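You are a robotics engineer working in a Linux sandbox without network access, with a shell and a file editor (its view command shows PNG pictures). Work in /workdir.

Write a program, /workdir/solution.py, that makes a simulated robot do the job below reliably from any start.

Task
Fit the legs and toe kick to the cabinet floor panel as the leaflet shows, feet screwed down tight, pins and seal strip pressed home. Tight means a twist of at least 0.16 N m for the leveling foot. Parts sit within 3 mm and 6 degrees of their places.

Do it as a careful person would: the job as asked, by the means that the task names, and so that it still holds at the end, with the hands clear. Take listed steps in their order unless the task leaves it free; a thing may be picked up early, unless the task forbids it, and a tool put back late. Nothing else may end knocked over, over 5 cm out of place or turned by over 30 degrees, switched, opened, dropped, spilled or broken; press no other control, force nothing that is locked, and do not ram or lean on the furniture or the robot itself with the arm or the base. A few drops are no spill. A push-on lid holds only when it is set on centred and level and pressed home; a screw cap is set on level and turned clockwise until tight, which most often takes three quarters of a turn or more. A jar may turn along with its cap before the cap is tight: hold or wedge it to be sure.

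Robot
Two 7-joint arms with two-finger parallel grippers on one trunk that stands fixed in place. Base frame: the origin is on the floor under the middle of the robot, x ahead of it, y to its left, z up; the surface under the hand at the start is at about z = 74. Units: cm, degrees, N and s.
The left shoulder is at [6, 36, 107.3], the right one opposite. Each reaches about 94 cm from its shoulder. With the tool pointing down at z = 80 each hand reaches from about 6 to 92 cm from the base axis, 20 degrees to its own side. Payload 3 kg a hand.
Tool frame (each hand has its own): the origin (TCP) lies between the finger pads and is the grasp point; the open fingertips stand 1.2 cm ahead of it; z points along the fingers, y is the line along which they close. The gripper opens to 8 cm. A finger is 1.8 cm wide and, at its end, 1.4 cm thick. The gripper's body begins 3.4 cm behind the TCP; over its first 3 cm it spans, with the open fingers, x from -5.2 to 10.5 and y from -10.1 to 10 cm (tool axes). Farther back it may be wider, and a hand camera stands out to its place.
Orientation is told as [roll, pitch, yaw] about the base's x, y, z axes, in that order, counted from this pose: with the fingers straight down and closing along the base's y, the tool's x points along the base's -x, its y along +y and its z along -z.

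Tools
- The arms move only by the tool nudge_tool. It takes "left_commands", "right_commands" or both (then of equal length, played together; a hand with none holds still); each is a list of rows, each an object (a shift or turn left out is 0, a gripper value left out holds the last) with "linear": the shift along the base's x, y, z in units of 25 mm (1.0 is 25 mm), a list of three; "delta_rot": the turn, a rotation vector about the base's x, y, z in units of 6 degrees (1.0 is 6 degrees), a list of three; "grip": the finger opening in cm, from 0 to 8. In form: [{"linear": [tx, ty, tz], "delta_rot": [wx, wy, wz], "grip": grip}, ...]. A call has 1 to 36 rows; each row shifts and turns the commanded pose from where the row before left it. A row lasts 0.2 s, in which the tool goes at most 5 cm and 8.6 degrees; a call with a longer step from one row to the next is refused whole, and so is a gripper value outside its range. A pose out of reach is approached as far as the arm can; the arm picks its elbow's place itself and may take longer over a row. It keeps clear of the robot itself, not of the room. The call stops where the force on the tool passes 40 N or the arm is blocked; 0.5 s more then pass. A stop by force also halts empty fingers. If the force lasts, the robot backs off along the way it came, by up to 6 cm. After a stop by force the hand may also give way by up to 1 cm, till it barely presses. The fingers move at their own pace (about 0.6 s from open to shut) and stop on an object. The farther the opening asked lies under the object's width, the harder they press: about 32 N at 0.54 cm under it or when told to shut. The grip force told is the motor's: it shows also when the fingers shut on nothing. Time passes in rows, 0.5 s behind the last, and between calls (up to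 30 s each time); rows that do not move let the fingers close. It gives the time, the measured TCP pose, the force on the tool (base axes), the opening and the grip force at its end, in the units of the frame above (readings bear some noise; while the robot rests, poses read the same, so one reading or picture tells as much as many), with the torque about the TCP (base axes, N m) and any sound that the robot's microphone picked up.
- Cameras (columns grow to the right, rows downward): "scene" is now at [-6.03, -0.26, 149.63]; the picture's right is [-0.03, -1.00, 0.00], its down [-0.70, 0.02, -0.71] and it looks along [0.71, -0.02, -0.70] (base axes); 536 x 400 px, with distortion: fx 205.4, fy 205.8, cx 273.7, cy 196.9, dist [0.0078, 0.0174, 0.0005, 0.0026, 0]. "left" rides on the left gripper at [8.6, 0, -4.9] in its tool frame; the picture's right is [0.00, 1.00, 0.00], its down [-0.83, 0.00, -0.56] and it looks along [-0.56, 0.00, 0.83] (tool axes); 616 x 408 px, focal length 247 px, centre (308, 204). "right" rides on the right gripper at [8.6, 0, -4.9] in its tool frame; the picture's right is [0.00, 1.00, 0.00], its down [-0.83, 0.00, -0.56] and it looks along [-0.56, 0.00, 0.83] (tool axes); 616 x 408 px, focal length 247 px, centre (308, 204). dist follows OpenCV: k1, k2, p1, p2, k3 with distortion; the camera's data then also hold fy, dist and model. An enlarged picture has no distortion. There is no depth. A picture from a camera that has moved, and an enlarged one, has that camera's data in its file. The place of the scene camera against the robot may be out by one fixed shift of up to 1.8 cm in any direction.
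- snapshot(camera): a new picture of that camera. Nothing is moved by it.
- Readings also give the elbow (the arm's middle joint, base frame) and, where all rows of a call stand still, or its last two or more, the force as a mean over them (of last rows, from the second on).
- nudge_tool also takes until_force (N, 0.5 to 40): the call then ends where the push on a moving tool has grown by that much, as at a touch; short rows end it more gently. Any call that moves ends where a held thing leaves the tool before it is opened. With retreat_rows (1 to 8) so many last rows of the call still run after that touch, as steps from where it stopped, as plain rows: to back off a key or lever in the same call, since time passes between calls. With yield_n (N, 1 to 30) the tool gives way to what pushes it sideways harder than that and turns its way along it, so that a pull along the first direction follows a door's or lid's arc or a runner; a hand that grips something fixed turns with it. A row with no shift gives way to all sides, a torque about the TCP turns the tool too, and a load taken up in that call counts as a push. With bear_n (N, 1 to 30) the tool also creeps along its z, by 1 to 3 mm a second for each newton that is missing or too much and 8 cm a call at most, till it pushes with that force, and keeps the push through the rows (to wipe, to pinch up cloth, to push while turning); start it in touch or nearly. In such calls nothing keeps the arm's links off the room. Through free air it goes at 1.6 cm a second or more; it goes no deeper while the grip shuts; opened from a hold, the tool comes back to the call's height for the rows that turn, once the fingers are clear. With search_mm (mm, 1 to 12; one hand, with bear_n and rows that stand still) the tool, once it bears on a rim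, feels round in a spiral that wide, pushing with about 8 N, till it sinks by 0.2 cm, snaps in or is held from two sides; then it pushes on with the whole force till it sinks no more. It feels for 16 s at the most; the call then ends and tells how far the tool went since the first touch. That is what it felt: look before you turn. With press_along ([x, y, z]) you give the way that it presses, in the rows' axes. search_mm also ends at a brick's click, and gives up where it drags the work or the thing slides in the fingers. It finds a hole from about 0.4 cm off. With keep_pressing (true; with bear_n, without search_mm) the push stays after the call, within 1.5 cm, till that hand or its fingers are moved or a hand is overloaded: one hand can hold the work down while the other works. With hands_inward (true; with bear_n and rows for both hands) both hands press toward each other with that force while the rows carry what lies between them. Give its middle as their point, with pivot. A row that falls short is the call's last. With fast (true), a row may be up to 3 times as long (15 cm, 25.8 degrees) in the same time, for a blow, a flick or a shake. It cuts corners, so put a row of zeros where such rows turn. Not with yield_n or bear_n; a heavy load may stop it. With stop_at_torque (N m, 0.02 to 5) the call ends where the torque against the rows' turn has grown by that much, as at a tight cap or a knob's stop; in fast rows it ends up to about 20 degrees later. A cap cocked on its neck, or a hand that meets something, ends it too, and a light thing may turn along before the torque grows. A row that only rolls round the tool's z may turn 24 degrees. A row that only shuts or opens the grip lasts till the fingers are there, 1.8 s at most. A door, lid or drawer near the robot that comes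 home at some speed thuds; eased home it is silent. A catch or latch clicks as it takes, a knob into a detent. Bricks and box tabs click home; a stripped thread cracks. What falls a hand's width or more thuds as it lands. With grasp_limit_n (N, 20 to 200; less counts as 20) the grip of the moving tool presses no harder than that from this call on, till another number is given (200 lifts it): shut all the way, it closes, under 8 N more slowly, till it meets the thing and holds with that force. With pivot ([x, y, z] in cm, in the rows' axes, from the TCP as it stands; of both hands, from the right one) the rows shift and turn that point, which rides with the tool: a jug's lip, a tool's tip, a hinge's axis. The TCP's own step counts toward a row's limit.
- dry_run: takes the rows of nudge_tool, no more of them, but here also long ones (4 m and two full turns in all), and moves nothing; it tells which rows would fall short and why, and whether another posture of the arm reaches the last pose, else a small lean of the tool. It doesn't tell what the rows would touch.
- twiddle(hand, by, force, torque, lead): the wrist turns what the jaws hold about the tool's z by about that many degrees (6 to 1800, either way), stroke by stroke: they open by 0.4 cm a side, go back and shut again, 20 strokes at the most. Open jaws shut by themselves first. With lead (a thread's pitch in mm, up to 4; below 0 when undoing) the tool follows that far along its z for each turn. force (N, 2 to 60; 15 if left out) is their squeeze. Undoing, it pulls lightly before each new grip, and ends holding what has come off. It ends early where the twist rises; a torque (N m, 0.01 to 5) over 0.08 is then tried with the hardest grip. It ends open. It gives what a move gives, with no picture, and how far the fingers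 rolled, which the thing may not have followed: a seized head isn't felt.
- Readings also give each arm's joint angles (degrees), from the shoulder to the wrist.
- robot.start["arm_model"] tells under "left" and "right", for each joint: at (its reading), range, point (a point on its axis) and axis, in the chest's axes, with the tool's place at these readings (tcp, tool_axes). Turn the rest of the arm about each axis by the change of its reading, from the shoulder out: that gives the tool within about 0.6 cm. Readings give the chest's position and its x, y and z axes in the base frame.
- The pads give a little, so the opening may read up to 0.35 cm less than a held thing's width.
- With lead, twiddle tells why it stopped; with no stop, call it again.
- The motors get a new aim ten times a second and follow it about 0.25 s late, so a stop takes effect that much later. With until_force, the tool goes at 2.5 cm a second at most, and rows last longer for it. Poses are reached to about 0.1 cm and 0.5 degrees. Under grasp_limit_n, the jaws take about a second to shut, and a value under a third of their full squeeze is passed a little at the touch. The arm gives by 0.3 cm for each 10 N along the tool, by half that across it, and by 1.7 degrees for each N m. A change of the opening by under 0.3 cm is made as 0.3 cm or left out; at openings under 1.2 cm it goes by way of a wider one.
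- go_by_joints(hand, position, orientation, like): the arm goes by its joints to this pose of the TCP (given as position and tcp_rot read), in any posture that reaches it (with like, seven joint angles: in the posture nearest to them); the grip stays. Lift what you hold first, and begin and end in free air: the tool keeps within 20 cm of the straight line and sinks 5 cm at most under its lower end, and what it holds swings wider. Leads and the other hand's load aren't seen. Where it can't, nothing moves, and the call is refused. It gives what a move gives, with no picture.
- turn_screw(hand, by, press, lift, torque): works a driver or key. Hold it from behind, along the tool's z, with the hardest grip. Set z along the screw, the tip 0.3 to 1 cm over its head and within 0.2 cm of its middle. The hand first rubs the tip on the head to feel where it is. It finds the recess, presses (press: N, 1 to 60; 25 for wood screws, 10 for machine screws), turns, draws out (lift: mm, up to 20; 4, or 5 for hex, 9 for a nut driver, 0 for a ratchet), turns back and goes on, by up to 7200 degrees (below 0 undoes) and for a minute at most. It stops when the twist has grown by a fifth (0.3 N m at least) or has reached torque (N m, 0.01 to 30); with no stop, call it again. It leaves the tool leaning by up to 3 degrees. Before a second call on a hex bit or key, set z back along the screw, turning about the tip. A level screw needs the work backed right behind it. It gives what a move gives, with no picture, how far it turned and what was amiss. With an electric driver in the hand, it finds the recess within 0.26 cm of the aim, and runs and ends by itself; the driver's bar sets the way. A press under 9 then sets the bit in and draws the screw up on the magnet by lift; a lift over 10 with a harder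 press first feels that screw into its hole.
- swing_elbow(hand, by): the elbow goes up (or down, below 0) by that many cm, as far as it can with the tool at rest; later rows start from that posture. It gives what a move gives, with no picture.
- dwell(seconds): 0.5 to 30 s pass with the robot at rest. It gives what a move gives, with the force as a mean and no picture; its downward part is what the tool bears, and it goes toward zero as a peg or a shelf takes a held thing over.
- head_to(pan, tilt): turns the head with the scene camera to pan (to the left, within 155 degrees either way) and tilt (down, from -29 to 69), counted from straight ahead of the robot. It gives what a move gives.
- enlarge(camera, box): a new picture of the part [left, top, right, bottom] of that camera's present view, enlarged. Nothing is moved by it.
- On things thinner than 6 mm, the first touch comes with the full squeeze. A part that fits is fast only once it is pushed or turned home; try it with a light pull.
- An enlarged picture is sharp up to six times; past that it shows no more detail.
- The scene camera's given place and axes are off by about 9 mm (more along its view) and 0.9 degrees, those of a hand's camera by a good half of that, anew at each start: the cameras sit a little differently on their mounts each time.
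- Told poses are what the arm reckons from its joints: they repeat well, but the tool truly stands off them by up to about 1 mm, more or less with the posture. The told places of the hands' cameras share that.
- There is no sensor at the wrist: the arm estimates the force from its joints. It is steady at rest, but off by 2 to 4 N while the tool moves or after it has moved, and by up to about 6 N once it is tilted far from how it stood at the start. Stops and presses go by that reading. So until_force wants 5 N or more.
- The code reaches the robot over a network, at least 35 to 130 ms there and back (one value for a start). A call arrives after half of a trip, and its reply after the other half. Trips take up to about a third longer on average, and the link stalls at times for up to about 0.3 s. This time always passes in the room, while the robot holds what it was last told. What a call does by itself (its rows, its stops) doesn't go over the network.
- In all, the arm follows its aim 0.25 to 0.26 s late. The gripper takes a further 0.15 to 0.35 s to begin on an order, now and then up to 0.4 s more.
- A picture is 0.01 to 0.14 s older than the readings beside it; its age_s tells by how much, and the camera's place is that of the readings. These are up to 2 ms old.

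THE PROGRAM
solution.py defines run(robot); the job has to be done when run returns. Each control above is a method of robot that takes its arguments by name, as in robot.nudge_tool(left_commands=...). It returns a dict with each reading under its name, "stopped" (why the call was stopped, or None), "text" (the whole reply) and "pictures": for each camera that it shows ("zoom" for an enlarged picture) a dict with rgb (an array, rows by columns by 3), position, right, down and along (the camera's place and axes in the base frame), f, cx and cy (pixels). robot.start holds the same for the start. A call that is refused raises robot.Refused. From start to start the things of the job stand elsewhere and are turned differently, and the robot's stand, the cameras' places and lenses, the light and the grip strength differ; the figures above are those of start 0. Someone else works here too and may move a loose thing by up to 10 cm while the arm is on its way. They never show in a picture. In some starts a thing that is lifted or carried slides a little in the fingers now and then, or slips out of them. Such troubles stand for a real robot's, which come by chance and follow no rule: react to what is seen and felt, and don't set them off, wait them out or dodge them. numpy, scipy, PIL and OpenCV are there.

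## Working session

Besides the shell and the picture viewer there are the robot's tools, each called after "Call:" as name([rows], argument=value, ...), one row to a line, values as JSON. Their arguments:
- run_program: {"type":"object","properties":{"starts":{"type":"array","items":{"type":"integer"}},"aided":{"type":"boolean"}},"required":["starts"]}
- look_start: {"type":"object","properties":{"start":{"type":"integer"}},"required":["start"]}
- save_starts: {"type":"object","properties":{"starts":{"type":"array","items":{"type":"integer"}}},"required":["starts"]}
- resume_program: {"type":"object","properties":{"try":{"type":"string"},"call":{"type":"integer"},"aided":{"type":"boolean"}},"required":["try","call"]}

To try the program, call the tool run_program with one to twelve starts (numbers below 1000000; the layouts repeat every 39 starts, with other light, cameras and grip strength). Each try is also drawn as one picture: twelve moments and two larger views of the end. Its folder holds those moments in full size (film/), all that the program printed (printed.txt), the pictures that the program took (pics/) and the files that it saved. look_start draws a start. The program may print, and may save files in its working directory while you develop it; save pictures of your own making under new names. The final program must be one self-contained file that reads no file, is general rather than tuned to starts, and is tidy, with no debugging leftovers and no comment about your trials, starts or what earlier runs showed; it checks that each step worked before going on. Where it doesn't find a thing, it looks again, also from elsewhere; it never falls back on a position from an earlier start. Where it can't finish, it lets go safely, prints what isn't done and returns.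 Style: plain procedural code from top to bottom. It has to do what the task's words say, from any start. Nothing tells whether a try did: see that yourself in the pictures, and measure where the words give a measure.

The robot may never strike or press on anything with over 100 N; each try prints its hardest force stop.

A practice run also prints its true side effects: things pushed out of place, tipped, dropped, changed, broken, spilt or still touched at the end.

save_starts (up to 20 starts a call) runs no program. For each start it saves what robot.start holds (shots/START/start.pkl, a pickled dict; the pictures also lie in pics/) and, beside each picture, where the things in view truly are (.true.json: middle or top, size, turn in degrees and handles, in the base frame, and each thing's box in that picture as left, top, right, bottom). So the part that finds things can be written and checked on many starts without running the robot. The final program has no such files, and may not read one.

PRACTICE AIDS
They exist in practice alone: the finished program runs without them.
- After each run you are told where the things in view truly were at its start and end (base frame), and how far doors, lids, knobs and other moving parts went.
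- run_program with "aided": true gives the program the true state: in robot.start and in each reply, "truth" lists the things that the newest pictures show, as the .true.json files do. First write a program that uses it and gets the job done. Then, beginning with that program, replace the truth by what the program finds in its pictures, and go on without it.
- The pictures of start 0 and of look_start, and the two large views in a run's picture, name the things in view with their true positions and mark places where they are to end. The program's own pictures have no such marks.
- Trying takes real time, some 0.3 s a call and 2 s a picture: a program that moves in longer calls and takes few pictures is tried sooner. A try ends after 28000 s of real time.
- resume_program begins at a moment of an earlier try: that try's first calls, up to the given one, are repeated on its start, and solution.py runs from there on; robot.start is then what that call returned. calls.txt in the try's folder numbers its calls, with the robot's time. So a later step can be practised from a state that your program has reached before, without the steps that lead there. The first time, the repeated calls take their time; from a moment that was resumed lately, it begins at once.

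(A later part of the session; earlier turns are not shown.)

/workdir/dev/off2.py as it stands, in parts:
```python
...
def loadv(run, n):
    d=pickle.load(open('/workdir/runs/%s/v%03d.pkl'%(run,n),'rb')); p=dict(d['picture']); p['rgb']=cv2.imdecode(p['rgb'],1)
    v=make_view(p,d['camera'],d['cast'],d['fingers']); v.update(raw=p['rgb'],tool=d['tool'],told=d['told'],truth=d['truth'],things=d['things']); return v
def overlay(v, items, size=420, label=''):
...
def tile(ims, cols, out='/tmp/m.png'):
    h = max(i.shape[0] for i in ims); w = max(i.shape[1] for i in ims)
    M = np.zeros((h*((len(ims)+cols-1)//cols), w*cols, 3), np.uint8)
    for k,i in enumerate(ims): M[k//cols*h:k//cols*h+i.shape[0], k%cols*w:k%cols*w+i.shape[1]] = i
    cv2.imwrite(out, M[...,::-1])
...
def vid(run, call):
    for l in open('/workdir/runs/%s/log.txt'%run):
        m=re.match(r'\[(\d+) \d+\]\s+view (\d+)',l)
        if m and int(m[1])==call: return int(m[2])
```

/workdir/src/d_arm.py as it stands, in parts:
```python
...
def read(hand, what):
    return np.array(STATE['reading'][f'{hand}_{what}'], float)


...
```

```bash
cd /workdir; cat dev/off2.py dev/ed.py dev/show.sh; cat dev/mock.py; ls runs | tail -30; df -h /workdir | tail -1
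```

```text
# offline: all sources + checkpoint + fake reading
import sys, glob, os, pickle
os.chdir('/tmp')
for n in ('a_geo','b_vis','c_search','d_arm','e_find','f_plan','g_steps','dev_hooks','h_main'):
    exec(compile(open('/workdir/src/%s.py'%n).read(), '/workdir/src/%s.py'%n, 'exec'), globals())
DEV['log']=sys.stdout; DEV['save']=False
def fake_reading():
    r=dict(time=0.0)
    for h in HANDS:
        r.update({h+'_position':[48,38*SIDE[h],103], h+'_tcp_rot':[0,0,0], h+'_joint angles':[0]*7, h+'_opening':8.0, h+'_contact_force':[0,0,0], h+'_finger_force':0})
    return r
def load_cp(path):
    s,n=pickle.load(open('/workdir/runs/'+path,'rb')); STATE.update(s); STATE['reading']=fake_reading()
def loadv(run, n):
    d=pickle.load(open('/workdir/runs/%s/v%03d.pkl'%(run,n),'rb')); p=dict(d['picture']); p['rgb']=cv2.imdecode(p['rgb'],1)
    v=make_view(p,d['camera'],d['cast'],d['fingers']); v.update(raw=p['rgb'],tool=d['tool'],told=d['told'],truth=d['truth'],things=d['things']); return v
def overlay(v, items, size=420, label=''):
    us = [contour(MODELS[k], T, v) for k,T in items]
    allp = np.vstack([u[1] for u in us])
    if len(allp)==0: return np.zeros((size,size,3),np.uint8)
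    c = (allp.min(0)+allp.max(0))/2; h = (allp.max(0)-allp.min(0)).max()/2*1.15+4
    s = size/(2*h); A = np.array([[s,0,size/2-s*c[0]],[0,s,size/2-s*c[1]]])
    im = cv2.warpAffine(v['raw'], A, (size,size), flags=cv2.INTER_CUBIC)
    im = (255*(im/255.)**0.6).astype(np.uint8)
    for P,uv,n,w,rim in us:
        for q,r in zip(uv,rim):
            cv2.circle(im, tuple(np.rint((A@[*q,1])*8).astype(int)), 8, (0,255,0) if r else (0,200,255), -1, cv2.LINE_AA, 3)
    cv2.putText(im,label,(3,14),0,0.45,(255,0,255),1)
    return im
def tile(ims, cols, out='/tmp/m.png'):
    h = max(i.shape[0] for i in ims); w = max(i.shape[1] for i in ims)
    M = np.zeros((h*((len(ims)+cols-1)//cols), w*cols, 3), np.uint8)
    for k,i in enumerate(ims): M[k//cols*h:k//cols*h+i.shape[0], k%cols*w:k%cols*w+i.shape[1]] = i
    cv2.imwrite(out, M[...,::-1])
import re
def vid(run, call):
    for l in open('/workdir/runs/%s/log.txt'%run):
        m=re.match(r'\[(\d+) \d+\]\s+view (\d+)',l)
        if m and int(m[1])==call: return int(m[2])
def sub(p, old, new, n=1):
    s=open(p).read(); assert s.count(old)>=1, (p, old); s=s.replace(old,new) if n==0 else s.replace(old,new,n); open(p,'w').write(s)
def between(p, a, b, new):
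    s=open(p).read(); i=s.index(a); j=s.index(b,i); open(p,'w').write(s[:i]+new+s[j:])
A,B,C,D,E_,F,G,H=['/workdir/src/%s.py'%n for n in ('a_geo','b_vis','c_search','d_arm','e_find','f_plan','g_steps','h_main')]
show () 
{ 
    awk -v a=$2 -v b=$3 '/^\[[0-9]+ /{n=substr($1,2)+0; on=(n>=a&&n<=b)} on' runs/$1/log.txt | grep -v '^\(left\|right\|chest\|head\|time\)' | cut -c1-${4:-210}
}
# logic test with a kinematic stand-in for the robot and for vision; troubles are thrown in at random
exec(open('/workdir/dev/off2.py').read())
import random, io, traceback
seed=int(sys.argv[1]); P=float(sys.argv[2]); random.seed(seed)
DEV['log']=open('/tmp/mock%d.log'%seed,'w'); checkpoint=lambda n: log('CP',n)
dev_call=lambda *a:None; truth_of=lambda p:None
class Mock:
    class Refused(Exception): pass
    def __init__(s):
        s.T={h:posture([48,38*SIDE[h],103],0) for h in HANDS}; s.g={h:8.0 for h in HANDS}; s.n=0; s.width=0
        s.start=dict(s.read(),pictures={h:dict(zip(('right','down','along','position'),(s.T[h]@MOUNT)[:3].T)) for h in HANDS})
    def read(s,**k):
        r=dict(time=s.n,stopped=None); s.n+=1
        for h in HANDS:
            r.update({h+'_position':s.T[h][:3,3].copy(),h+'_tcp_rot':Rotation.from_matrix((s.T[h]@DOWN)[:3,:3]).as_euler('xyz',degrees=True),h+'_joint angles':[0,0,0,90,0,0,wrist_state(h,s.T[h])[1]],h+'_opening':s.g[h]})
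        r.update(k); return r
    def nudge_tool(s,left_commands=None,right_commands=None,**o):
        k={}
        for h,rows in (('left',left_commands),('right',right_commands)):
            if rows is None: continue
            assert 1<=len(rows)<=36
            if o.get('until_force',0) in (24,38): k['heard']='snap'; rows=[dict(linear=[0,0,-1/2.5])]
            if o.get('until_force') in (9,8,14) and random.random()<P: rows=rows[:1]
            for r in rows:
                l=np.array(r.get('linear',[0,0,0]))*2.5; w=np.array(r.get('delta_rot',[0,0,0]))*6
                assert norm(l)<=5 and norm(w)<=8.6,(l,w)
                s.T[h]=shift(*(s.T[h][:3,3]+l))@turn(*w)@shift(*-s.T[h][:3,3])@s.T[h]
                if 'grip' in r: assert 0<=r['grip']<=8; s.g[h]=r['grip'] or s.width; s.width*=r['grip']>0
                assert wrist_state(h,s.T[h])[0]>-0.3,('reach',s.T[h][:3,3])
            if h in STATE['held'] and random.random()<P/8: k['stopped']='the held thing left the tool'
        return s.read(**k)
    def twiddle(s,**k): return s.read(stopped='torque' if random.random()>P else 'other')
    def dry_run(s,**k): return dict(text='')
    def go_by_joints(s,**k): return s.read()
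robot=Mock()
_take=take
def take(part,move): robot.width=move['width'] if random.random()>P/2 else 0; _take(part,move)
def look(hand):
    for holder, part in STATE['held'].items(): part['pose'] = tool(holder) @ part['grip']
def fit_group(*a,**k): return np.eye(4), (0.6 if random.random()>P/2 else 0.1)
def fit_closely(kind,pose,*a): return pose,(0.6 if random.random()>P/2 else 0.1)
def search_panel(v): return panel()['pose'],0.6
def search_round(part,views,centre,reach):
    kind=part['kind']
    if 'corner' in part and norm(part['pose'][:3,3]-place_of(kind,part['corner'])[:3,3])<0.5: return part['pose'],0.6
    for _ in range(100):
        spot=random.choice(free_spots(part)); down=random.choice(DOWNS[kind]) if kind not in LONG else (0,0,-1)
        p=shift(*spot)@shift(random.uniform(-2,2),random.uniform(-2,2))@turn(z=random.uniform(0,360) if kind not in LONG else 90)@resting(kind,down)
        if kind in LONG: p=HOME[kind]
        if not overlaps(kind,p,others(part)): break
    log('LIES',kind,down,desc(p)); return p,0.6
def get_ready():
    s,n=pickle.load(open('/workdir/runs/012_start%d/cp_socket0.pkl'%random.choice((2,4,5)),'rb'))
    for t in s['things']: add(t['kind'],t['pose'],t['state'])
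    global HOME; HOME={k:things(k)[0]['pose'] for k in LONG}
t=time.time(); run(robot); print('calls',robot.n,'s',round(time.time()-t))
009_start7
009_start8
009_start9
010_start1
010_start2
010_start3
010_start4
010_start5
010_start6
011_start2
011_start4
012_start2
012_start4
012_start5
013_start4
014_start4
015_start4
016_start4
017_start0
017_start1
017_start11
017_start12
017_start13
017_start14
017_start15
017_start3
017_start6
017_start7
017_start8
017_start9
/dev/vda        252G  3.0G   79G   4% /
```

```bash
cd /workdir; . dev/show.sh; show 017_start6 128 190 230; for r in runs/017_start*; do echo $r; grep -h -A12 '\] spin' $r/log.txt | grep -E 'spin|lowered|searched' | cut -c1-90 | tr '\n' ' ' ; echo; done
```

```text
[128 322]     . l 1  [52.74  7.53 82.73] [  0.4   2.8 -89.2] F [-0.1  0.8 -1.3] g 0.0 27.1 
[129 323]     . l 2  [52.74  7.44 81.25] [ -0.1  -0.2 -89.8] F [0.3 1.7 1.5] g 0.0 27.5 
[130 324]     . l 4 {'until_force': 10} [52.86  7.54 79.7 ] [ -0.1  -0.2 -89.8] F [ 0.4 -0.3  2.9] g 0.0 27.7 
[131 328]     . l 14 {'until_force': 24} [52.97  7.45 78.83] [  0.1  -0.1 -89.9] F [1.2 2.3 4.9] g 0.0 27.4 {'stopped': 'stopped in row 14 (left hand): FORCE', 'heard': 'snap'}
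[131 328] pressed 24 0.098
[132 329]     . l 1  [52.69  7.58 81.17] [  0.2  -0.2 -89.9] F [-1.6 -0.3 -0.2] g 0.0 27.4 
[133 329]     view 40 left 247.0
[133 329] refit work by [ 0.032  0.021 -0.017] [ 0. -0. -0.] score 0.606 1
[133 329] in place pin 0 [ 0.01  0.04 -0.07] yaw 74.7 lean 0.1 score 0.781 ('locking pin', [52.8, 7.5, 76.0], -100.0, 0, [74.5, 77.5])
[133 329] CHECKPOINT pin1_0 call 133
[133 329] choose pin left cost 0.465 [ 76.9  28.8  78.  -14.2   0.   -0.    0. ] [ 52.9  -7.7  78.2 -89.7   0.   -0.    0. ] open 2.9
[134 334]     . l 13  [76.88 28.74 82.42] [ -0.5   0.3 -14.1] F [-0.2  0.   0.4] g 2.9 0.1 
[135 334]     view 41 left 247.0
[135 334] refit pin by [ 0.052 -0.008  0.   ] [0.  0.1 0.2] score 0.898
[136 336]     . l 3 {'until_force': 12} [76.96 28.75 79.61] [ -0.4   0.2 -14.2] F [-0.1  0.2  0.9] g 2.9 0.1 
[137 338]     . l 4 {'until_force': 10} [76.99 28.8  78.02] [ -0.4   0.2 -14.2] F [-0.7  0.   0.7] g 2.9 0.0 
[138 339]     . l 1  [76.98 28.79 78.02] [ -0.4   0.2 -14.2] F [-0.7  0.1  0.7] g 1.38 34.9 
[139 341]     . l 4  [76.96 28.78 80.49] [ -0.4   0.2 -14.2] F [-0.4  0.2 -1.9] g 1.38 34.7 
[140 345]     . l 16  [52.91 -7.67 81.31] [ -0.2   0.  -90.3] F [0.  2.  0.7] g 1.38 35.4 
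[141 345]     view 42 left 247.0
[141 345] held pin by [-0.089  0.035  0.062] [ 0.  -2.3  0. ] score 0.533 1
[141 345] refit work by [-0.101  0.117  0.088] [ 0.  -0.  -0.1] score 0.478 1
[141 345] in place socket 1 [ 0.   -0.12 -0.03] yaw 14.6 lean 0.3 score 0.537 ('leg socket', [52.6, -10.2, 76.3], 105.0, 0, [74.7, 78.0])
[141 345] spin -14.554
[142 348]     . l 3 {'until_force': 12} [51.89 -7.68 80.4 ] [ -0.3   2.6 -75.5] F [1.7 0.1 0.7] g 1.38 34.8 
[143 349]     . l 2 {'until_force': 10} [51.83 -7.66 80.01] [ -0.3   2.6 -75.6] F [ 1.6 -0.2 -0.2] g 1.38 35.2 
[144 351]     . l 3 {'until_force': 9} [51.85 -7.67 79.44] [ -0.3   2.6 -75.6] F [ 1.5 -0.1  2.9] g 1.36 35.0 {'stopped': 'stopped in row 3 (left hand): FORCE'}
[144 351] lowered [ 0.    -0.018  1.531] [ 0.1 -0.  -0.1]
[145 352]     . l 4 {'until_force': 12} [52.72 -7.51 79.47] [ -0.3   2.7 -89.9] F [-0.3  0.6  2. ] g 1.36 35.1 
[146 353]     . l 1 {'until_force': 10} [52.84 -7.53 79.47] [ -0.3   2.7 -89.8] F [-1.5  0.7  1.7] g 1.36 34.9 
[147 355]     . l 6 {'until_force': 9} [52.85 -7.55 79.46] [ -0.3   2.7 -89.9] F [-0.3  1.2  1.2] g 1.36 34.7 {'stopped': 'stopped in row 4 (left hand): FORCE'}
[147 355] lowered [ 0.084 -0.027  1.551] [ 0.2 -0.1  0.1]
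[148 367]     . l 5 {'bear_n': 10, 'search_mm': 4, 'press_along': [0, 0, -1]} [52.29 -7.57 78.86] [ -0.6   3.1 -90.2] F [0.4 0.9 1.4] g 1.36 35.6 {'stopped': 'stopped in row 5 (left hand): it sank and bears again, or is held from 
[148 367] searched [-0.476 -0.047  0.951]
[149 369]     . l 2  [52.73 -7.55 81.45] [ -0.6   2.5 -90.3] F [ 0.4 -0.5  0.7] g 1.36 34.9 
[150 369]     view 43 left 247.0
[150 369] held pin by [-0.     0.016 -0.094] [ 0.1  0.1 -0.1] score 0.363 2
[150 369] refit work by [-0.024 -0.025 -0.035] [0.  0.  0.1] score 0.423 2
[150 369] in place socket 1 [-0.   -0.12  0.01] yaw 26.0 lean 0.4 score 0.596 ('leg socket', [52.4, -10.3, 76.3], 116.0, 0, [74.7, 78.0])
[150 369] spin -26.033
[151 372]     . l 4 {'until_force': 12} [51.2  -7.9  80.35] [ -0.2   2.5 -63.9] F [1.9 0.3 3.4] g 1.36 35.2 
[152 373]     . l 2 {'until_force': 10} [51.16 -7.94 79.85] [ -0.1   2.5 -64. ] F [-0.3 -1.4  4.2] g 1.36 34.4 
[153 375]     . l 3 {'until_force': 9} [51.14 -8.05 79.36] [ -0.1   2.5 -64. ] F [-2.7  2.5  7.5] g 1.36 35.2 
[153 375] lowered [ 0.004 -0.093  1.58 ] [ 0.2 -0.1  0. ]
[154 377]     . l 7 {'until_force': 12} [52.67 -7.63 79.35] [ -0.2   2.4 -89.9] F [-4.2  2.2  5. ] g 1.36 35.0 
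[155 378]     . l 1 {'until_force': 10} [52.67 -7.62 79.36] [ -0.1   2.3 -89.9] F [-3.3  0.7  6.6] g 1.36 35.1 
[156 379]     . l 6 {'until_force': 9} [52.68 -7.6  79.34] [ -0.1   2.3 -89.9] F [-0.6  2.3  1.8] g 1.36 34.5 {'stopped': 'stopped in row 4 (left hand): FORCE'}
[156 379] lowered [-0.055 -0.045  1.56 ] [-0.1 -0.2  0.1]
[157 389]     . l 5 {'bear_n': 10, 'search_mm': 4, 'press_along': [0, 0, -1]} [52.45 -7.17 78.64] [ -0.1   2.9 -90.4] F [0.6 0.7 1.5] g 1.38 35.1 {'stopped': 'stopped in row 5 (left hand): it sank and bears again, or is held from 
[157 389] searched [-0.285  0.385  0.86 ]
[158 390]     . l 2  [52.72 -7.59 81.39] [ -0.4   2.2 -89.9] F [0.2 1.8 0.1] g 1.38 35.1 
[159 390]     view 44 left 247.0
[159 390] held pin by [0.025 0.024 0.356] [-0.1  0.3 -0.3] score 0.351 2
[159 390] refit work by [-0.004 -0.016  0.014] [-0.  0.  0.] score 0.43 2
[159 390] in place socket 1 [-0.   -0.09 -0.05] yaw 5.8 lean 0.6 score 0.567 ('leg socket', [52.7, -10.2, 76.3], 96.0, 0, [74.7, 78.0])
[159 390] spin -5.829
[160 393]     . l 1 {'until_force': 12} [52.41 -7.66 80.66] [ -0.3   2.1 -84.8] F [0.7 1.1 2. ] g 1.38 35.0 
[161 395]     . l 2 {'until_force': 10} [52.34 -7.62 80.15] [ -0.4   2.2 -84.9] F [-0.5  0.2  1.3] g 1.38 35.1 
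[162 396]     . l 3 {'until_force': 9} [52.31 -7.62 79.52] [ -0.3   2.2 -84.9] F [1.  1.1 2.6] g 1.38 34.7 
[162 396] lowered [-0.036  0.022  1.371] [ 0.1 -0.1 -0.5]
[163 397]     . l 2 {'until_force': 12} [52.72 -7.61 79.55] [ -0.3   2.2 -90.1] F [-0.7  0.2 -0.7] g 1.38 35.1 
[164 399]     . l 5 {'until_force': 9} [52.77 -7.57 78.64] [ -0.3   2.2 -90.6] F [0.8 0.6 3. ] g 1.38 35.1 {'stopped': 'stopped in row 5 (left hand): FORCE'}
[164 399] lowered [0.057 0.044 0.491] [ 0.1 -0.1 -0.3]
[165 401]     . l 1  [52.69 -7.6  78.66] [ -0.3   2.2 -90.6] F [0.8 2.  1.1] g 2.27 0.1 
[166 402]     . l 5  [52.71 -7.54 83.13] [ -0.3   2.2 -90.6] F [-0.4  1.6 -0.1] g 2.27 0.1 
[167 404]     . l 1  [52.7  -7.55 83.17] [ -0.3   2.2 -90.6] F [-0.4  0.9 -0.1] g 0.0 27.0 
[168 405]     . l 2  [52.73 -7.72 81.27] [  0.1   0.2 -89.6] F [-0.8  0.4  2.1] g 0.0 27.2 
[169 406]     . l 3 {'until_force': 10} [52.85 -7.64 79.77] [  0.1   0.2 -89.6] F [0.3 0.3 2.6] g 0.0 27.3 
[170 410]     . l 14 {'until_force': 24} [52.98 -7.9  79.01] [  0.3  -0.3 -89.7] F [-4.   2.4 24.3] g 0.0 27.4 
[170 410] pressed 24 0.228
[171 411]     . l 1  [52.6  -7.28 80.02] [ -0.2   0.2 -89.7] F [ 2.6  0.  -0.7] g 0.0 27.4 
[172 412]     . l 2  [52.85 -7.71 81.32] [ -0.2   0.2 -89.7] F [-1.   2.8  1.2] g 0.0 26.7 
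[173 414]     . l 4 {'until_force': 10} [52.78 -7.63 79.81] [ -0.2   0.2 -89.7] F [0.5 1.1 2.8] g 0.0 27.2 
[174 418]     . l 17 {'until_force': 38} [53.24 -7.99 78.97] [  0.4  -0.5 -89.8] F [ 2.3 -1.3 29.2] g 0.0 27.0 
[174 418] pressed 38 0.188
[175 419]     . l 1  [52.3  -7.27 79.57] [ -0.5   0.4 -89.7] F [ 1.1 -1.4  0. ] g 0.0 27.2 
[176 419]     view 45 left 247.0
[176 419] refit work by [ 0.021  0.036 -0.032] [ 0.  -0.  -0.1] score 0.557 1
[176 419] in place pin 1 [0.   0.06 0.01] yaw -165.0 lean 0.0 score 0.255 ('locking pin', [52.4, -7.1, 76.8], -178.0, 77, [75.4, 78.1])
[177 425]     . l 20  [49.08 -8.16 89.36] [-0.2  0.5 10.5] F [ 0.2  1.1 -0.2] g 8.0 0.0 
[178 425]     view 46 left 247.0
[179 429]     . l 15  [52.36 -6.25 89.76] [  0.2   9.6 -70.4] F [-0.8 -1.1 -0.4] g 8.0 0.1 
[180 429]     view 47 left 247.0
[180 429] refit work by [ 0.112 -0.112 -0.063] [-0. -0.  0.] score 0.457 1
[180 429] in place pin 1 [-0.02  0.01 -0.48] yaw -165.0 lean 0.0 score 0.214 ('locking pin', [52.4, -7.1, 76.8], -178.0, 77, [75.4, 78.1])
[180 429] TROUBLE the pin does not sit in its place
[181 431]     . l 1  [52.35 -6.2  92.92] [  0.2   9.6 -70.3] F [-0.5  0.1  0.5] g 8.0 0.1 
[181 431] CHECKPOINT pin1_1 call 181
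[182 434]     . l 13  [47.36 -7.77 91.87] [0.2 0.1 0.1] F [0.5 0.4 1.6] g 8.0 0.1 
[183 434]     view 48 left 247.0
[184 438]     . l 14  [52.22 -5.04 92.43] [ -0.4  10.1 -74.9] F [-0.6  0.2  0.8] g 8.0 0.1 
[185 438]     view 49 left 247.0
[186 444]     . l 20  [ 49.37 -11.85  91.77] [ 0.3  0.2 49.9] F [1.1 0.4 2.9] g 8.0 0.1 
[187 444]     view 50 left 247.0
[187 444] refit work by [ 0.     0.012 -0.014] [-0. -0.  0.] score 0.464 1
[187 444] search pin 5 [('[52.65 -5.7  76.63] yaw -102.7 lean 95.4', 0.33), ('[52.66 -5.71 76.61] yaw -92.0 lean 96.5', 0.33), ('[52.61 -8.25 74.72] yaw -100.0 lean 90.0', 0.0)]
[188 450]     . l 11  [51.08 -0.07 96.75] [-0.2 -0.1  0. ] F [-0.5  0.3  2.2] g 8.0 0.1 
[189 450]     view 51 left 247.0
[190 454]     . l 14  [58.69  4.97 97.89] [  0.2   9.6 -74.9] F [-0.1 -0.4  0.3] g 8.0 0.0 
runs/017_start0
[125 309] spin -0.193 [128 316] lowered [0.107 0.008 1.661] [-0.1 -0.1  0.1] [129 323] searched [ 0.057 -0.332  0.451] [145 350] spin -14.653 [148 356] lowered [-0.041 -0.023  1.32 ] [ 0.3  0.3 -0.3] [150 359] lowered [ 0.004 -0.017  0.65 ] [0.5 0.1 0.1] [151 377] searched [-0.376 -0.067  0.25 ] [167 406] spin 2.039 [170 412] lowered [-0.005 -0.102  1.442] [ 0.  -0.3  0.1] [172 415] lowered [ 0.    -0.08   0.542] [-0.  -0.3  0. ] [188 444] spin -0.027 [191 452] lowered [0.018 0.014 0.551] [ 0.   0.5 -0.2] 
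runs/017_start1
[136 351] spin 13.94 [139 357] lowered [ 0.021 -0.053  1.534] [ 0.3 -0.2 -0.4] [141 361] lowered [0.062 0.005 0.484] [-0.1 -0.  -0.4] [157 390] spin -14.817 [160 396] lowered [ 0.    -0.067  1.544] [ 0.4  0.  -0.2] [162 399] lowered [ 0.06  -0.043  1.544] [ 0.3 -0.1  0.1] [163 416] searched [-0.11  -0.133  1.514] [166 419] spin -13.157 [169 425] lowered [0.063 0.029 1.494] [-0.1 -0.1 -0.3] [171 429] lowered [ 0.068 -0.003  1.494] [-0.3 -0.1  0. ] [172 441] searched [ 0.108 -0.153  0.184] [188 470] spin -0.068 [191 478] lowered [-0.018 -0.062  0.549] [-0.1  0.3 -0.5] [207 508] spin 14.752 [210 515] lowered [-0.006 -0.039  1.363] [-0.2  0.1  0.1] [212 519] lowered [ 0.03  -0.037  0.573] [-0.2 -0.1 -0.2] 
runs/017_start11
[122 311] spin 0.382 [125 318] lowered [ 0.022 -0.018  0.529] [-0.  -0.4 -0.2] [141 346] spin -0.956 [144 352] lowered [-0.008 -0.011  1.179] [-0.  -0.1 -0.1] [145 357] searched [0.102 0.009 0.479] [161 384] spin 1.453 [164 390] lowered [-0.001  0.107  1.536] [ 0.2 -0.2  0.1] [167 394] lowered [0.041 0.008 1.566] [ 0.3 -0.   0.1] [168 411] searched [-0.019  0.088  1.436] [171 413] spin 10.439 [174 420] lowered [ 0.005 -0.006  1.59 ] [-0.1  0.  -0.2] [177 425] lowered [0.002 0.047 1.59 ] [-0.3  0.4 -0.2] [178 430] searched [-0.038 -0.313  0.37 ] [194 460] spin 14.902 [197 467] lowered [-0.026  0.003  1.367] [ 0.1 -0.   0.1] [199 471] lowered [0.033 0.017 0.537] [ 0.3 -0.  -0.4] 
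runs/017_start12

runs/017_start13
[123 301] spin 0.905 [126 309] lowered [0.051 0.01  0.572] [-0.3 -0.4 -0.3] [142 337] spin -14.853 [145 343] lowered [ 0.078 -0.068  1.602] [ 0.3  0.1 -0.3] [148 347] lowered [ 0.04  -0.045  1.562] [-0.4 -0.1 -0.2] [149 353] searched [ 0.08  -0.205  0.352] [165 381] spin -1.852 [168 387] lowered [-0.003 -0.009  1.393] [-0.   0.2 -0.1] [170 390] lowered [0.063 0.011 0.603] [-0.  -0.  -0.1] [186 420] spin -1.23 [189 427] lowered [ 0.037 -0.01   1.371] [ 0.3  0.3 -0.2] [191 430] lowered [ 0.018 -0.029  0.571] [0.3 0.1 0.2] 
runs/017_start14
[124 341] spin 7.726 [127 347] lowered [-0.047 -0.067  1.397] [-0.1  0.1  0.4] [129 350] lowered [-0.028 -0.05   0.537] [-0.2 -0.3  0.1] [145 377] spin 8.301 [148 382] lowered [0.023 0.014 1.316] [-0. -0. -0.] [150 385] lowered [-0.045  0.012  0.576] [-0.1 -0.2 -0.3] [166 413] spin -12.722 [169 420] lowered [0.037 0.013 1.478] [-0.3  0.5  0. ] [171 424] lowered [ 0.031 -0.043  0.438] [-0.2  0.1  0.3] [187 452] spin -2.477 [190 460] lowered [-0.004  0.     1.313] [ 0.2  0.2 -0.4] [192 463] lowered [-0.032 -0.002  0.643] [ 0.3  0.4 -0.3] 
runs/017_start15

runs/017_start3

runs/017_start6
[122 310] spin 0.092 [125 317] lowered [ 0.038 -0.056  0.555] [-0.1 -0.5  0. ] [141 345] spin -14.554 [144 351] lowered [ 0.    -0.018  1.531] [ 0.1 -0.  -0.1] [147 355] lowered [ 0.084 -0.027  1.551] [ 0.2 -0.1  0.1] [148 367] searched [-0.476 -0.047  0.951] [150 369] spin -26.033 [153 375] lowered [ 0.004 -0.093  1.58 ] [ 0.2 -0.1  0. ] [156 379] lowered [-0.055 -0.045  1.56 ] [-0.1 -0.2  0.1] [157 389] searched [-0.285  0.385  0.86 ] [159 390] spin -5.829 [162 396] lowered [-0.036  0.022  1.371] [ 0.1 -0.1 -0.5] [164 399] lowered [0.057 0.044 0.491] [ 0.1 -0.1 -0.3] 
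runs/017_start7

runs/017_start8

runs/017_start9
```

```bash
cd /workdir; . dev/show.sh; grep -n -E 'CHECKPOINT (board|seal)' runs/017_start14/log.txt runs/017_start11/log.txt | head; grep -h -E 'discover (board|seal)|refit (board|seal)|held (board|seal)|in place (board|seal)|search (board|seal)|found again (board|seal)|TROUBLE' runs/017_start{14,11,0,13}/log.txt | cut -c1-220; grep -h 'held ' runs/017_start*/log.txt | awk '{k=$4; for(i=1;i<=NF;i++) if($i=="score") s[k]=s[k]" "$(i+1)} END{for(k in s) print k, s[k]}'
```

```text
runs/017_start14/log.txt:551:[348 1142] CHECKPOINT boardNone_0 call 348
runs/017_start14/log.txt:628:[398 1264] CHECKPOINT boardNone_1 call 398
runs/017_start14/log.txt:655:[414 1341] CHECKPOINT boardNone_2 call 414
runs/017_start14/log.txt:694:[434 1422] CHECKPOINT boardNone_3 call 434
runs/017_start14/log.txt:723:[450 1497] CHECKPOINT boardNone_4 call 450
runs/017_start14/log.txt:749:[465 1571] CHECKPOINT boardNone_5 call 465
runs/017_start14/log.txt:785:[488 1686] CHECKPOINT boardNone_6 call 488
runs/017_start11/log.txt:561:[353 1164] CHECKPOINT boardNone_0 call 353
runs/017_start11/log.txt:578:[362 1196] CHECKPOINT boardNone_1 call 362
runs/017_start11/log.txt:630:[396 1316] CHECKPOINT sealNone_0 call 396
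[23 39] discover seal [ 74.65 -28.21  74.  ] yaw 91.2 lean 1.5 0.737 60
[23 39] discover board [ 72.   -22.31  74.59] yaw 90.8 lean 0.4 0.71 60
[356 1170] refit board by [-0.76  -0.066 -0.326] [-0.2  0.1  0. ] score 0.879
[365 1190] held board by [ 0.073 -0.13  -0.266] [-0.2 -0.5 -0.9] score 0.461 1
[373 1204] held board by [ 0.048  0.172 -0.136] [0.3 0.5 0.6] score 0.471 1
[381 1218] held board by [-0.099  0.103 -0.102] [0.1 0.3 0.4] score 0.481 1
[398 1264] TROUBLE the board did not go into its place
[404 1282] search board 85 [('[61.63 -0.83 75.73] yaw 179.9 lean 0.5', 0.64), ('[61.63 -0.83 75.73] yaw 179.9 lean 0.5', 0.64), ('[61.62 -0.83 75.73] yaw -0.1 lean 0.5', 0.58)]
[404 1282] found again board [61.63 -0.83 75.73] yaw 179.9 lean 0.5 0.639 ('toe kick board', [61.2, -0.7, 79.9], -90.0, 0, [75.8, 84.1])
[413 1338] refit board by [-0.201 -6.986 -0.115] [ 0.   0.1 -0.3] score 0.74
[413 1338] TROUBLE the board is not where it was
[420 1354] search board 84 [('[61.61 -0.83 75.73] yaw 179.9 lean 0.4', 0.58), ('[61.61 -0.83 75.73] yaw 179.9 lean 0.4', 0.58), ('[61.61 -0.83 75.73] yaw 179.9 lean 0.4', 0.58)]
[420 1354] found again board [61.61 -0.83 75.73] yaw 179.9 lean 0.4 0.582 ('toe kick board', [61.2, -0.7, 79.9], -90.0, 0, [75.8, 84.1])
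[433 1418] refit board by [ 0.283 11.126 -0.024] [ 0.8 -2.2 -0.4] score 0.461
[433 1418] TROUBLE the board is not where it was
[440 1435] search board 84 [('[61.58 -0.67 75.74] yaw -0.8 lean 0.5', 0.55), ('[61.61 -0.84 75.74] yaw 179.9 lean 0.4', 0.52), ('[61.61 -0.84 75.74] yaw 179.9 lean 0.4', 0.52)]
[440 1435] found again board [61.58 -0.67 75.74] yaw -0.8 lean 0.5 0.548 ('toe kick board', [61.2, -0.7, 79.9], -90.0, 0, [75.8, 84.1])
[449 1494] refit board by [ 0.354 11.876 -0.161] [ 0.7 -2.6  0.2] score 0.503
[449 1494] TROUBLE the board is not where it was
[456 1510] search board 84 [('[61.53 -0.85 75.79] yaw -0.3 lean 0.2', 0.52), ('[61.53 -0.85 75.79] yaw -0.3 lean 0.2', 0.52), ('[61.53 -0.85 75.79] yaw -0.3 lean 0.2', 0.52)]
[456 1510] found again board [61.53 -0.85 75.79] yaw -0.3 lean 0.2 0.518 ('toe kick board', [61.2, -0.7, 79.9], -90.0, 0, [75.8, 84.1])
[464 1568] refit board by [ 0.459 11.911 -0.164] [-0.  -2.8 -0.3] score 0.512
[464 1568] TROUBLE the board is not where it was
[471 1584] search board 84 [('[61.59 -0.84 75.76] yaw -0.2 lean 0.4', 0.46), ('[61.58 -0.84 75.76] yaw -0.2 lean 0.4', 0.46), ('[61.54 -0.85 75.79] yaw 179.7 lean 0.3', 0.45)]
[479 1628] search board 84 [('[61.49 -0.81 75.8 ] yaw -0.3 lean 0.2', 0.54), ('[61.49 -0.81 75.8 ] yaw -0.3 lean 0.2', 0.54), ('[61.49 -0.81 75.8 ] yaw -0.3 lean 0.2', 0.54)]
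[479 1628] found again board [61.49 -0.81 75.8 ] yaw -0.3 lean 0.2 0.537 ('toe kick board', [61.2, -0.7, 79.9], -90.0, 0, [75.8, 84.1])
[487 1683] refit board by [ 0.421 12.084 -0.169] [ 0.1 -2.6 -0.2] score 0.513
[487 1683] TROUBLE the board is not where it was
[494 1698] search board 84 [('[61.72 -0.78 74.05] yaw 179.6 lean 0.2', 0.43), ('[61.5  -0.82 75.81] yaw 179.6 lean 0.1', 0.36), ('[61.5  -0.82 75.81] yaw 179.6 lean 0.1', 0.35)]
[502 1743] search board 84 [('[61.48 -0.79 75.77] yaw -0.3 lean 0.2', 0.49), ('[61.48 -0.79 75.77] yaw -0.3 lean 0.2', 0.49), ('[61.48 -0.79 75.77] yaw -0.3 lean 0.2', 0.49)]
[502 1743] found again board [61.48 -0.79 75.77] yaw -0.3 lean 0.2 0.493 ('toe kick board', [61.2, -0.7, 79.9], -90.0, 0, [75.8, 84.1])
[510 1800] refit board by [ 0.019  0.133 -0.046] [-0.2 -0.3 -0.1] score 0.647
[517 1813] TROUBLE the right hand did not get where it was sent (None)
[23 40] discover seal [ 72.57 -27.73  74.02] yaw 89.7 lean 0.4 0.736 60
[23 40] discover board [ 73.21 -21.62  74.7 ] yaw 84.7 lean 0.3 0.69 60
[361 1193] refit board by [-10.295   0.77   -0.151] [-1.6  0.5  1. ] score 0.557
[361 1193] TROUBLE the board is not where it was
[368 1212] search board 82 [('[ 73.2  -21.45  74.57] yaw -94.3 lean 0.2', 0.7), ('[ 73.2  -21.45  74.57] yaw -94.3 lean 0.2', 0.7), ('[ 73.19 -21.45  74.58] yaw 85.7 lean 0.2', 0.66)]
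[368 1212] found again board [ 73.2  -21.45  74.57] yaw -94.3 lean 0.2 0.695 ('toe kick board', [73.1, -21.8, 78.7], -4.0, 0, [74.6, 82.9])
[376 1270] refit board by [ 0.07  -0.038 -0.131] [ 0.  -0.3 -0.1] score 0.724
[385 1291] held board by [ 0.125 -0.004 -0.144] [0.2 0.2 0. ] score 0.75 1
[396 1316] in place board None [-0.01 -0.01 -0.05] yaw 0.1 lean 0.2 score 0.803 ('toe kick board', [74.5, 0.0, 79.9], 90.0, 0, [75.8, 84.1])
[399 1332] refit seal by [ 0.225 -0.061 -0.014] [ 0.  -0.   0.5] score 0.767
[408 1351] held seal by [-0.114 -0.052 -0.088] [-0.3  0.2 -0. ] score 0.676 1
[408 1351] in place board None [-0.12 -0.06  0.12] yaw -0.3 lean 0.4 score 0.814 ('toe kick board', [74.5, 0.0, 79.9], 90.0, 0, [75.8, 84.1])
[433 1414] in place seal None [ 0.15  0.   -0.09] yaw -179.5 lean 0.3 score 0.737 ('toe kick board', [74.5, 0.0, 79.9], 90.0, 0, [75.8, 84.1])
[23 40] discover seal [ 72.67 -26.91  73.99] yaw 89.6 lean 0.6 0.783 60
[23 40] discover board [ 72.92 -21.7   74.53] yaw 89.9 lean 0.4 0.697 60
[354 1173] refit board by [-9.373  0.202 -0.014] [ 1.6 -0.1 -2.3] score 0.566
[354 1173] TROUBLE the board is not where it was
[361 1191] search board 53 [('[ 72.68 -22.1   74.56] yaw 87.7 lean 0.3', 0.66), ('[ 72.68 -22.1   74.56] yaw 87.7 lean 0.3', 0.66), ('[ 72.68 -22.1   74.56] yaw 87.7 lean 0.3', 0.66)]
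[361 1191] found again board [ 72.68 -22.1   74.56] yaw 87.7 lean 0.3 0.656 ('toe kick board', [72.5, -22.5, 78.7], -2.0, 0, [74.6, 82.9])
[369 1249] refit board by [-0.072 -0.032 -0.047] [-0.   0.4 -0.1] score 0.812
[378 1270] held board by [ 0.068 -0.073 -0.058] [ 0.   0.5 -0.1] score 0.768 1
[389 1294] in place board None [-0.03  0.   -0.03] yaw -0.1 lean 0.2 score 0.796 ('toe kick board', [73.3, -0.2, 79.9], -91.0, 0, [75.8, 84.1])
[392 1311] refit seal by [ 0.185  0.076 -0.028] [-0.  -0.1  0.1] score 0.809
[401 1331] held seal by [ 0.278 -0.05  -0.046] [ 0.3  0.1 -0.1] score 0.652 1
[401 1331] in place board None [ 0.03  0.   -0.07] yaw 0.2 lean 0.2 score 0.784 ('toe kick board', [73.3, -0.2, 79.9], -91.0, 0, [75.8, 84.1])
[426 1392] in place seal None [-0.03 -0.    0.07] yaw 179.8 lean 0.4 score 0.71 ('toe kick board', [73.3, -0.2, 79.9], -91.0, 0, [75.8, 84.1])
[23 40] discover seal [ 70.79 -26.62  73.99] yaw 88.0 lean 0.5 0.789 60
[23 40] discover board [ 69.99 -20.8   74.6 ] yaw 91.3 lean 0.1 0.621 60
[356 1143] refit board by [-0.017 -0.003 -0.045] [0.  0.  0.3] score 0.801
[365 1164] held board by [-0.026  0.056 -0.081] [ 0.1  0.2 -0.2] score 0.697 1
[376 1187] in place board None [ 0.11 -0.03 -0.01] yaw 0.2 lean 0.4 score 0.749 ('toe kick board', [73.9, -0.4, 79.9], -91.0, 0, [75.8, 84.1])
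[379 1203] refit seal by [ 0.207  0.042 -0.02 ] [-0.  -0.1  0.2] score 0.776
[388 1224] held seal by [ 0.17   0.021 -0.056] [0.2 0.1 0.5] score 0.65 1
[388 1224] in place board None [ 0.1  -0.05  0.11] yaw 0.1 lean 0.3 score 0.704 ('toe kick board', [73.9, -0.4, 79.9], -91.0, 0, [75.8, 84.1])
[413 1288] in place seal None [ 0.    0.07 -0.02] yaw -179.9 lean 0.4 score 0.653 ('toe kick board', [74.0, -0.4, 79.9], -91.0, 0, [75.8, 84.1])
clip  0.586 0.586 0.595 0.673 0.589 0.605 0.592 0.48
socket  0.669 0.568 0.678 0.628 0.702 0.635 0.693 0.644 0.761 0.672 0.74 0.661 0.656 0.621 0.629 0.591 0.736 0.615 0.732 0.651 0.716 0.641 0.741 0.644
board  0.768 0.75 0.697 0.461 0.471 0.481
leg  0.59 0.602 0.554 0.712 0.587 0.639 0.759 0.591 0.669 0.683 0.712 0.49 0.549 0.562 0.619 0.58 0.721 0.61 0.785
foot  0.656 0.637 0.539 0.669 0.63 0.638 0.569 0.606 0.637 0.635 0.623 0.663 0.654 0.639 0.564 0.647
pin  0.7 0.613 0.677 0.663 0.663 0.624 0.646 0.643 0.62 0.652 0.569 0.65 0.661 0.632 0.541 0.531 0.458 0.456 0.704 0.586 0.584 0.712 0.612 0.533 0.363 0.351
seal  0.652 0.676 0.65
```

```bash
cd /workdir; cat > /tmp/t1.py <<'EOF'
exec(open('/workdir/dev/off2.py').read())
ims=[]
for run,calls in (('017_start11',(364,366,368,385,396)),('017_start0',(357,359,361))):
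    for c in calls:
        n=vid(run,c)
        if n is None: print('none',run,c); continue
        v=loadv(run,n); b=[t for t in v['things'] if t['kind']=='board'][0]
        ims.append(overlay(v,[('board',b['pose'])],400,'%s %d'%(run,c)))
tile(ims,4)
EOF
python3 /tmp/t1.py
```

```text
(no output)
```

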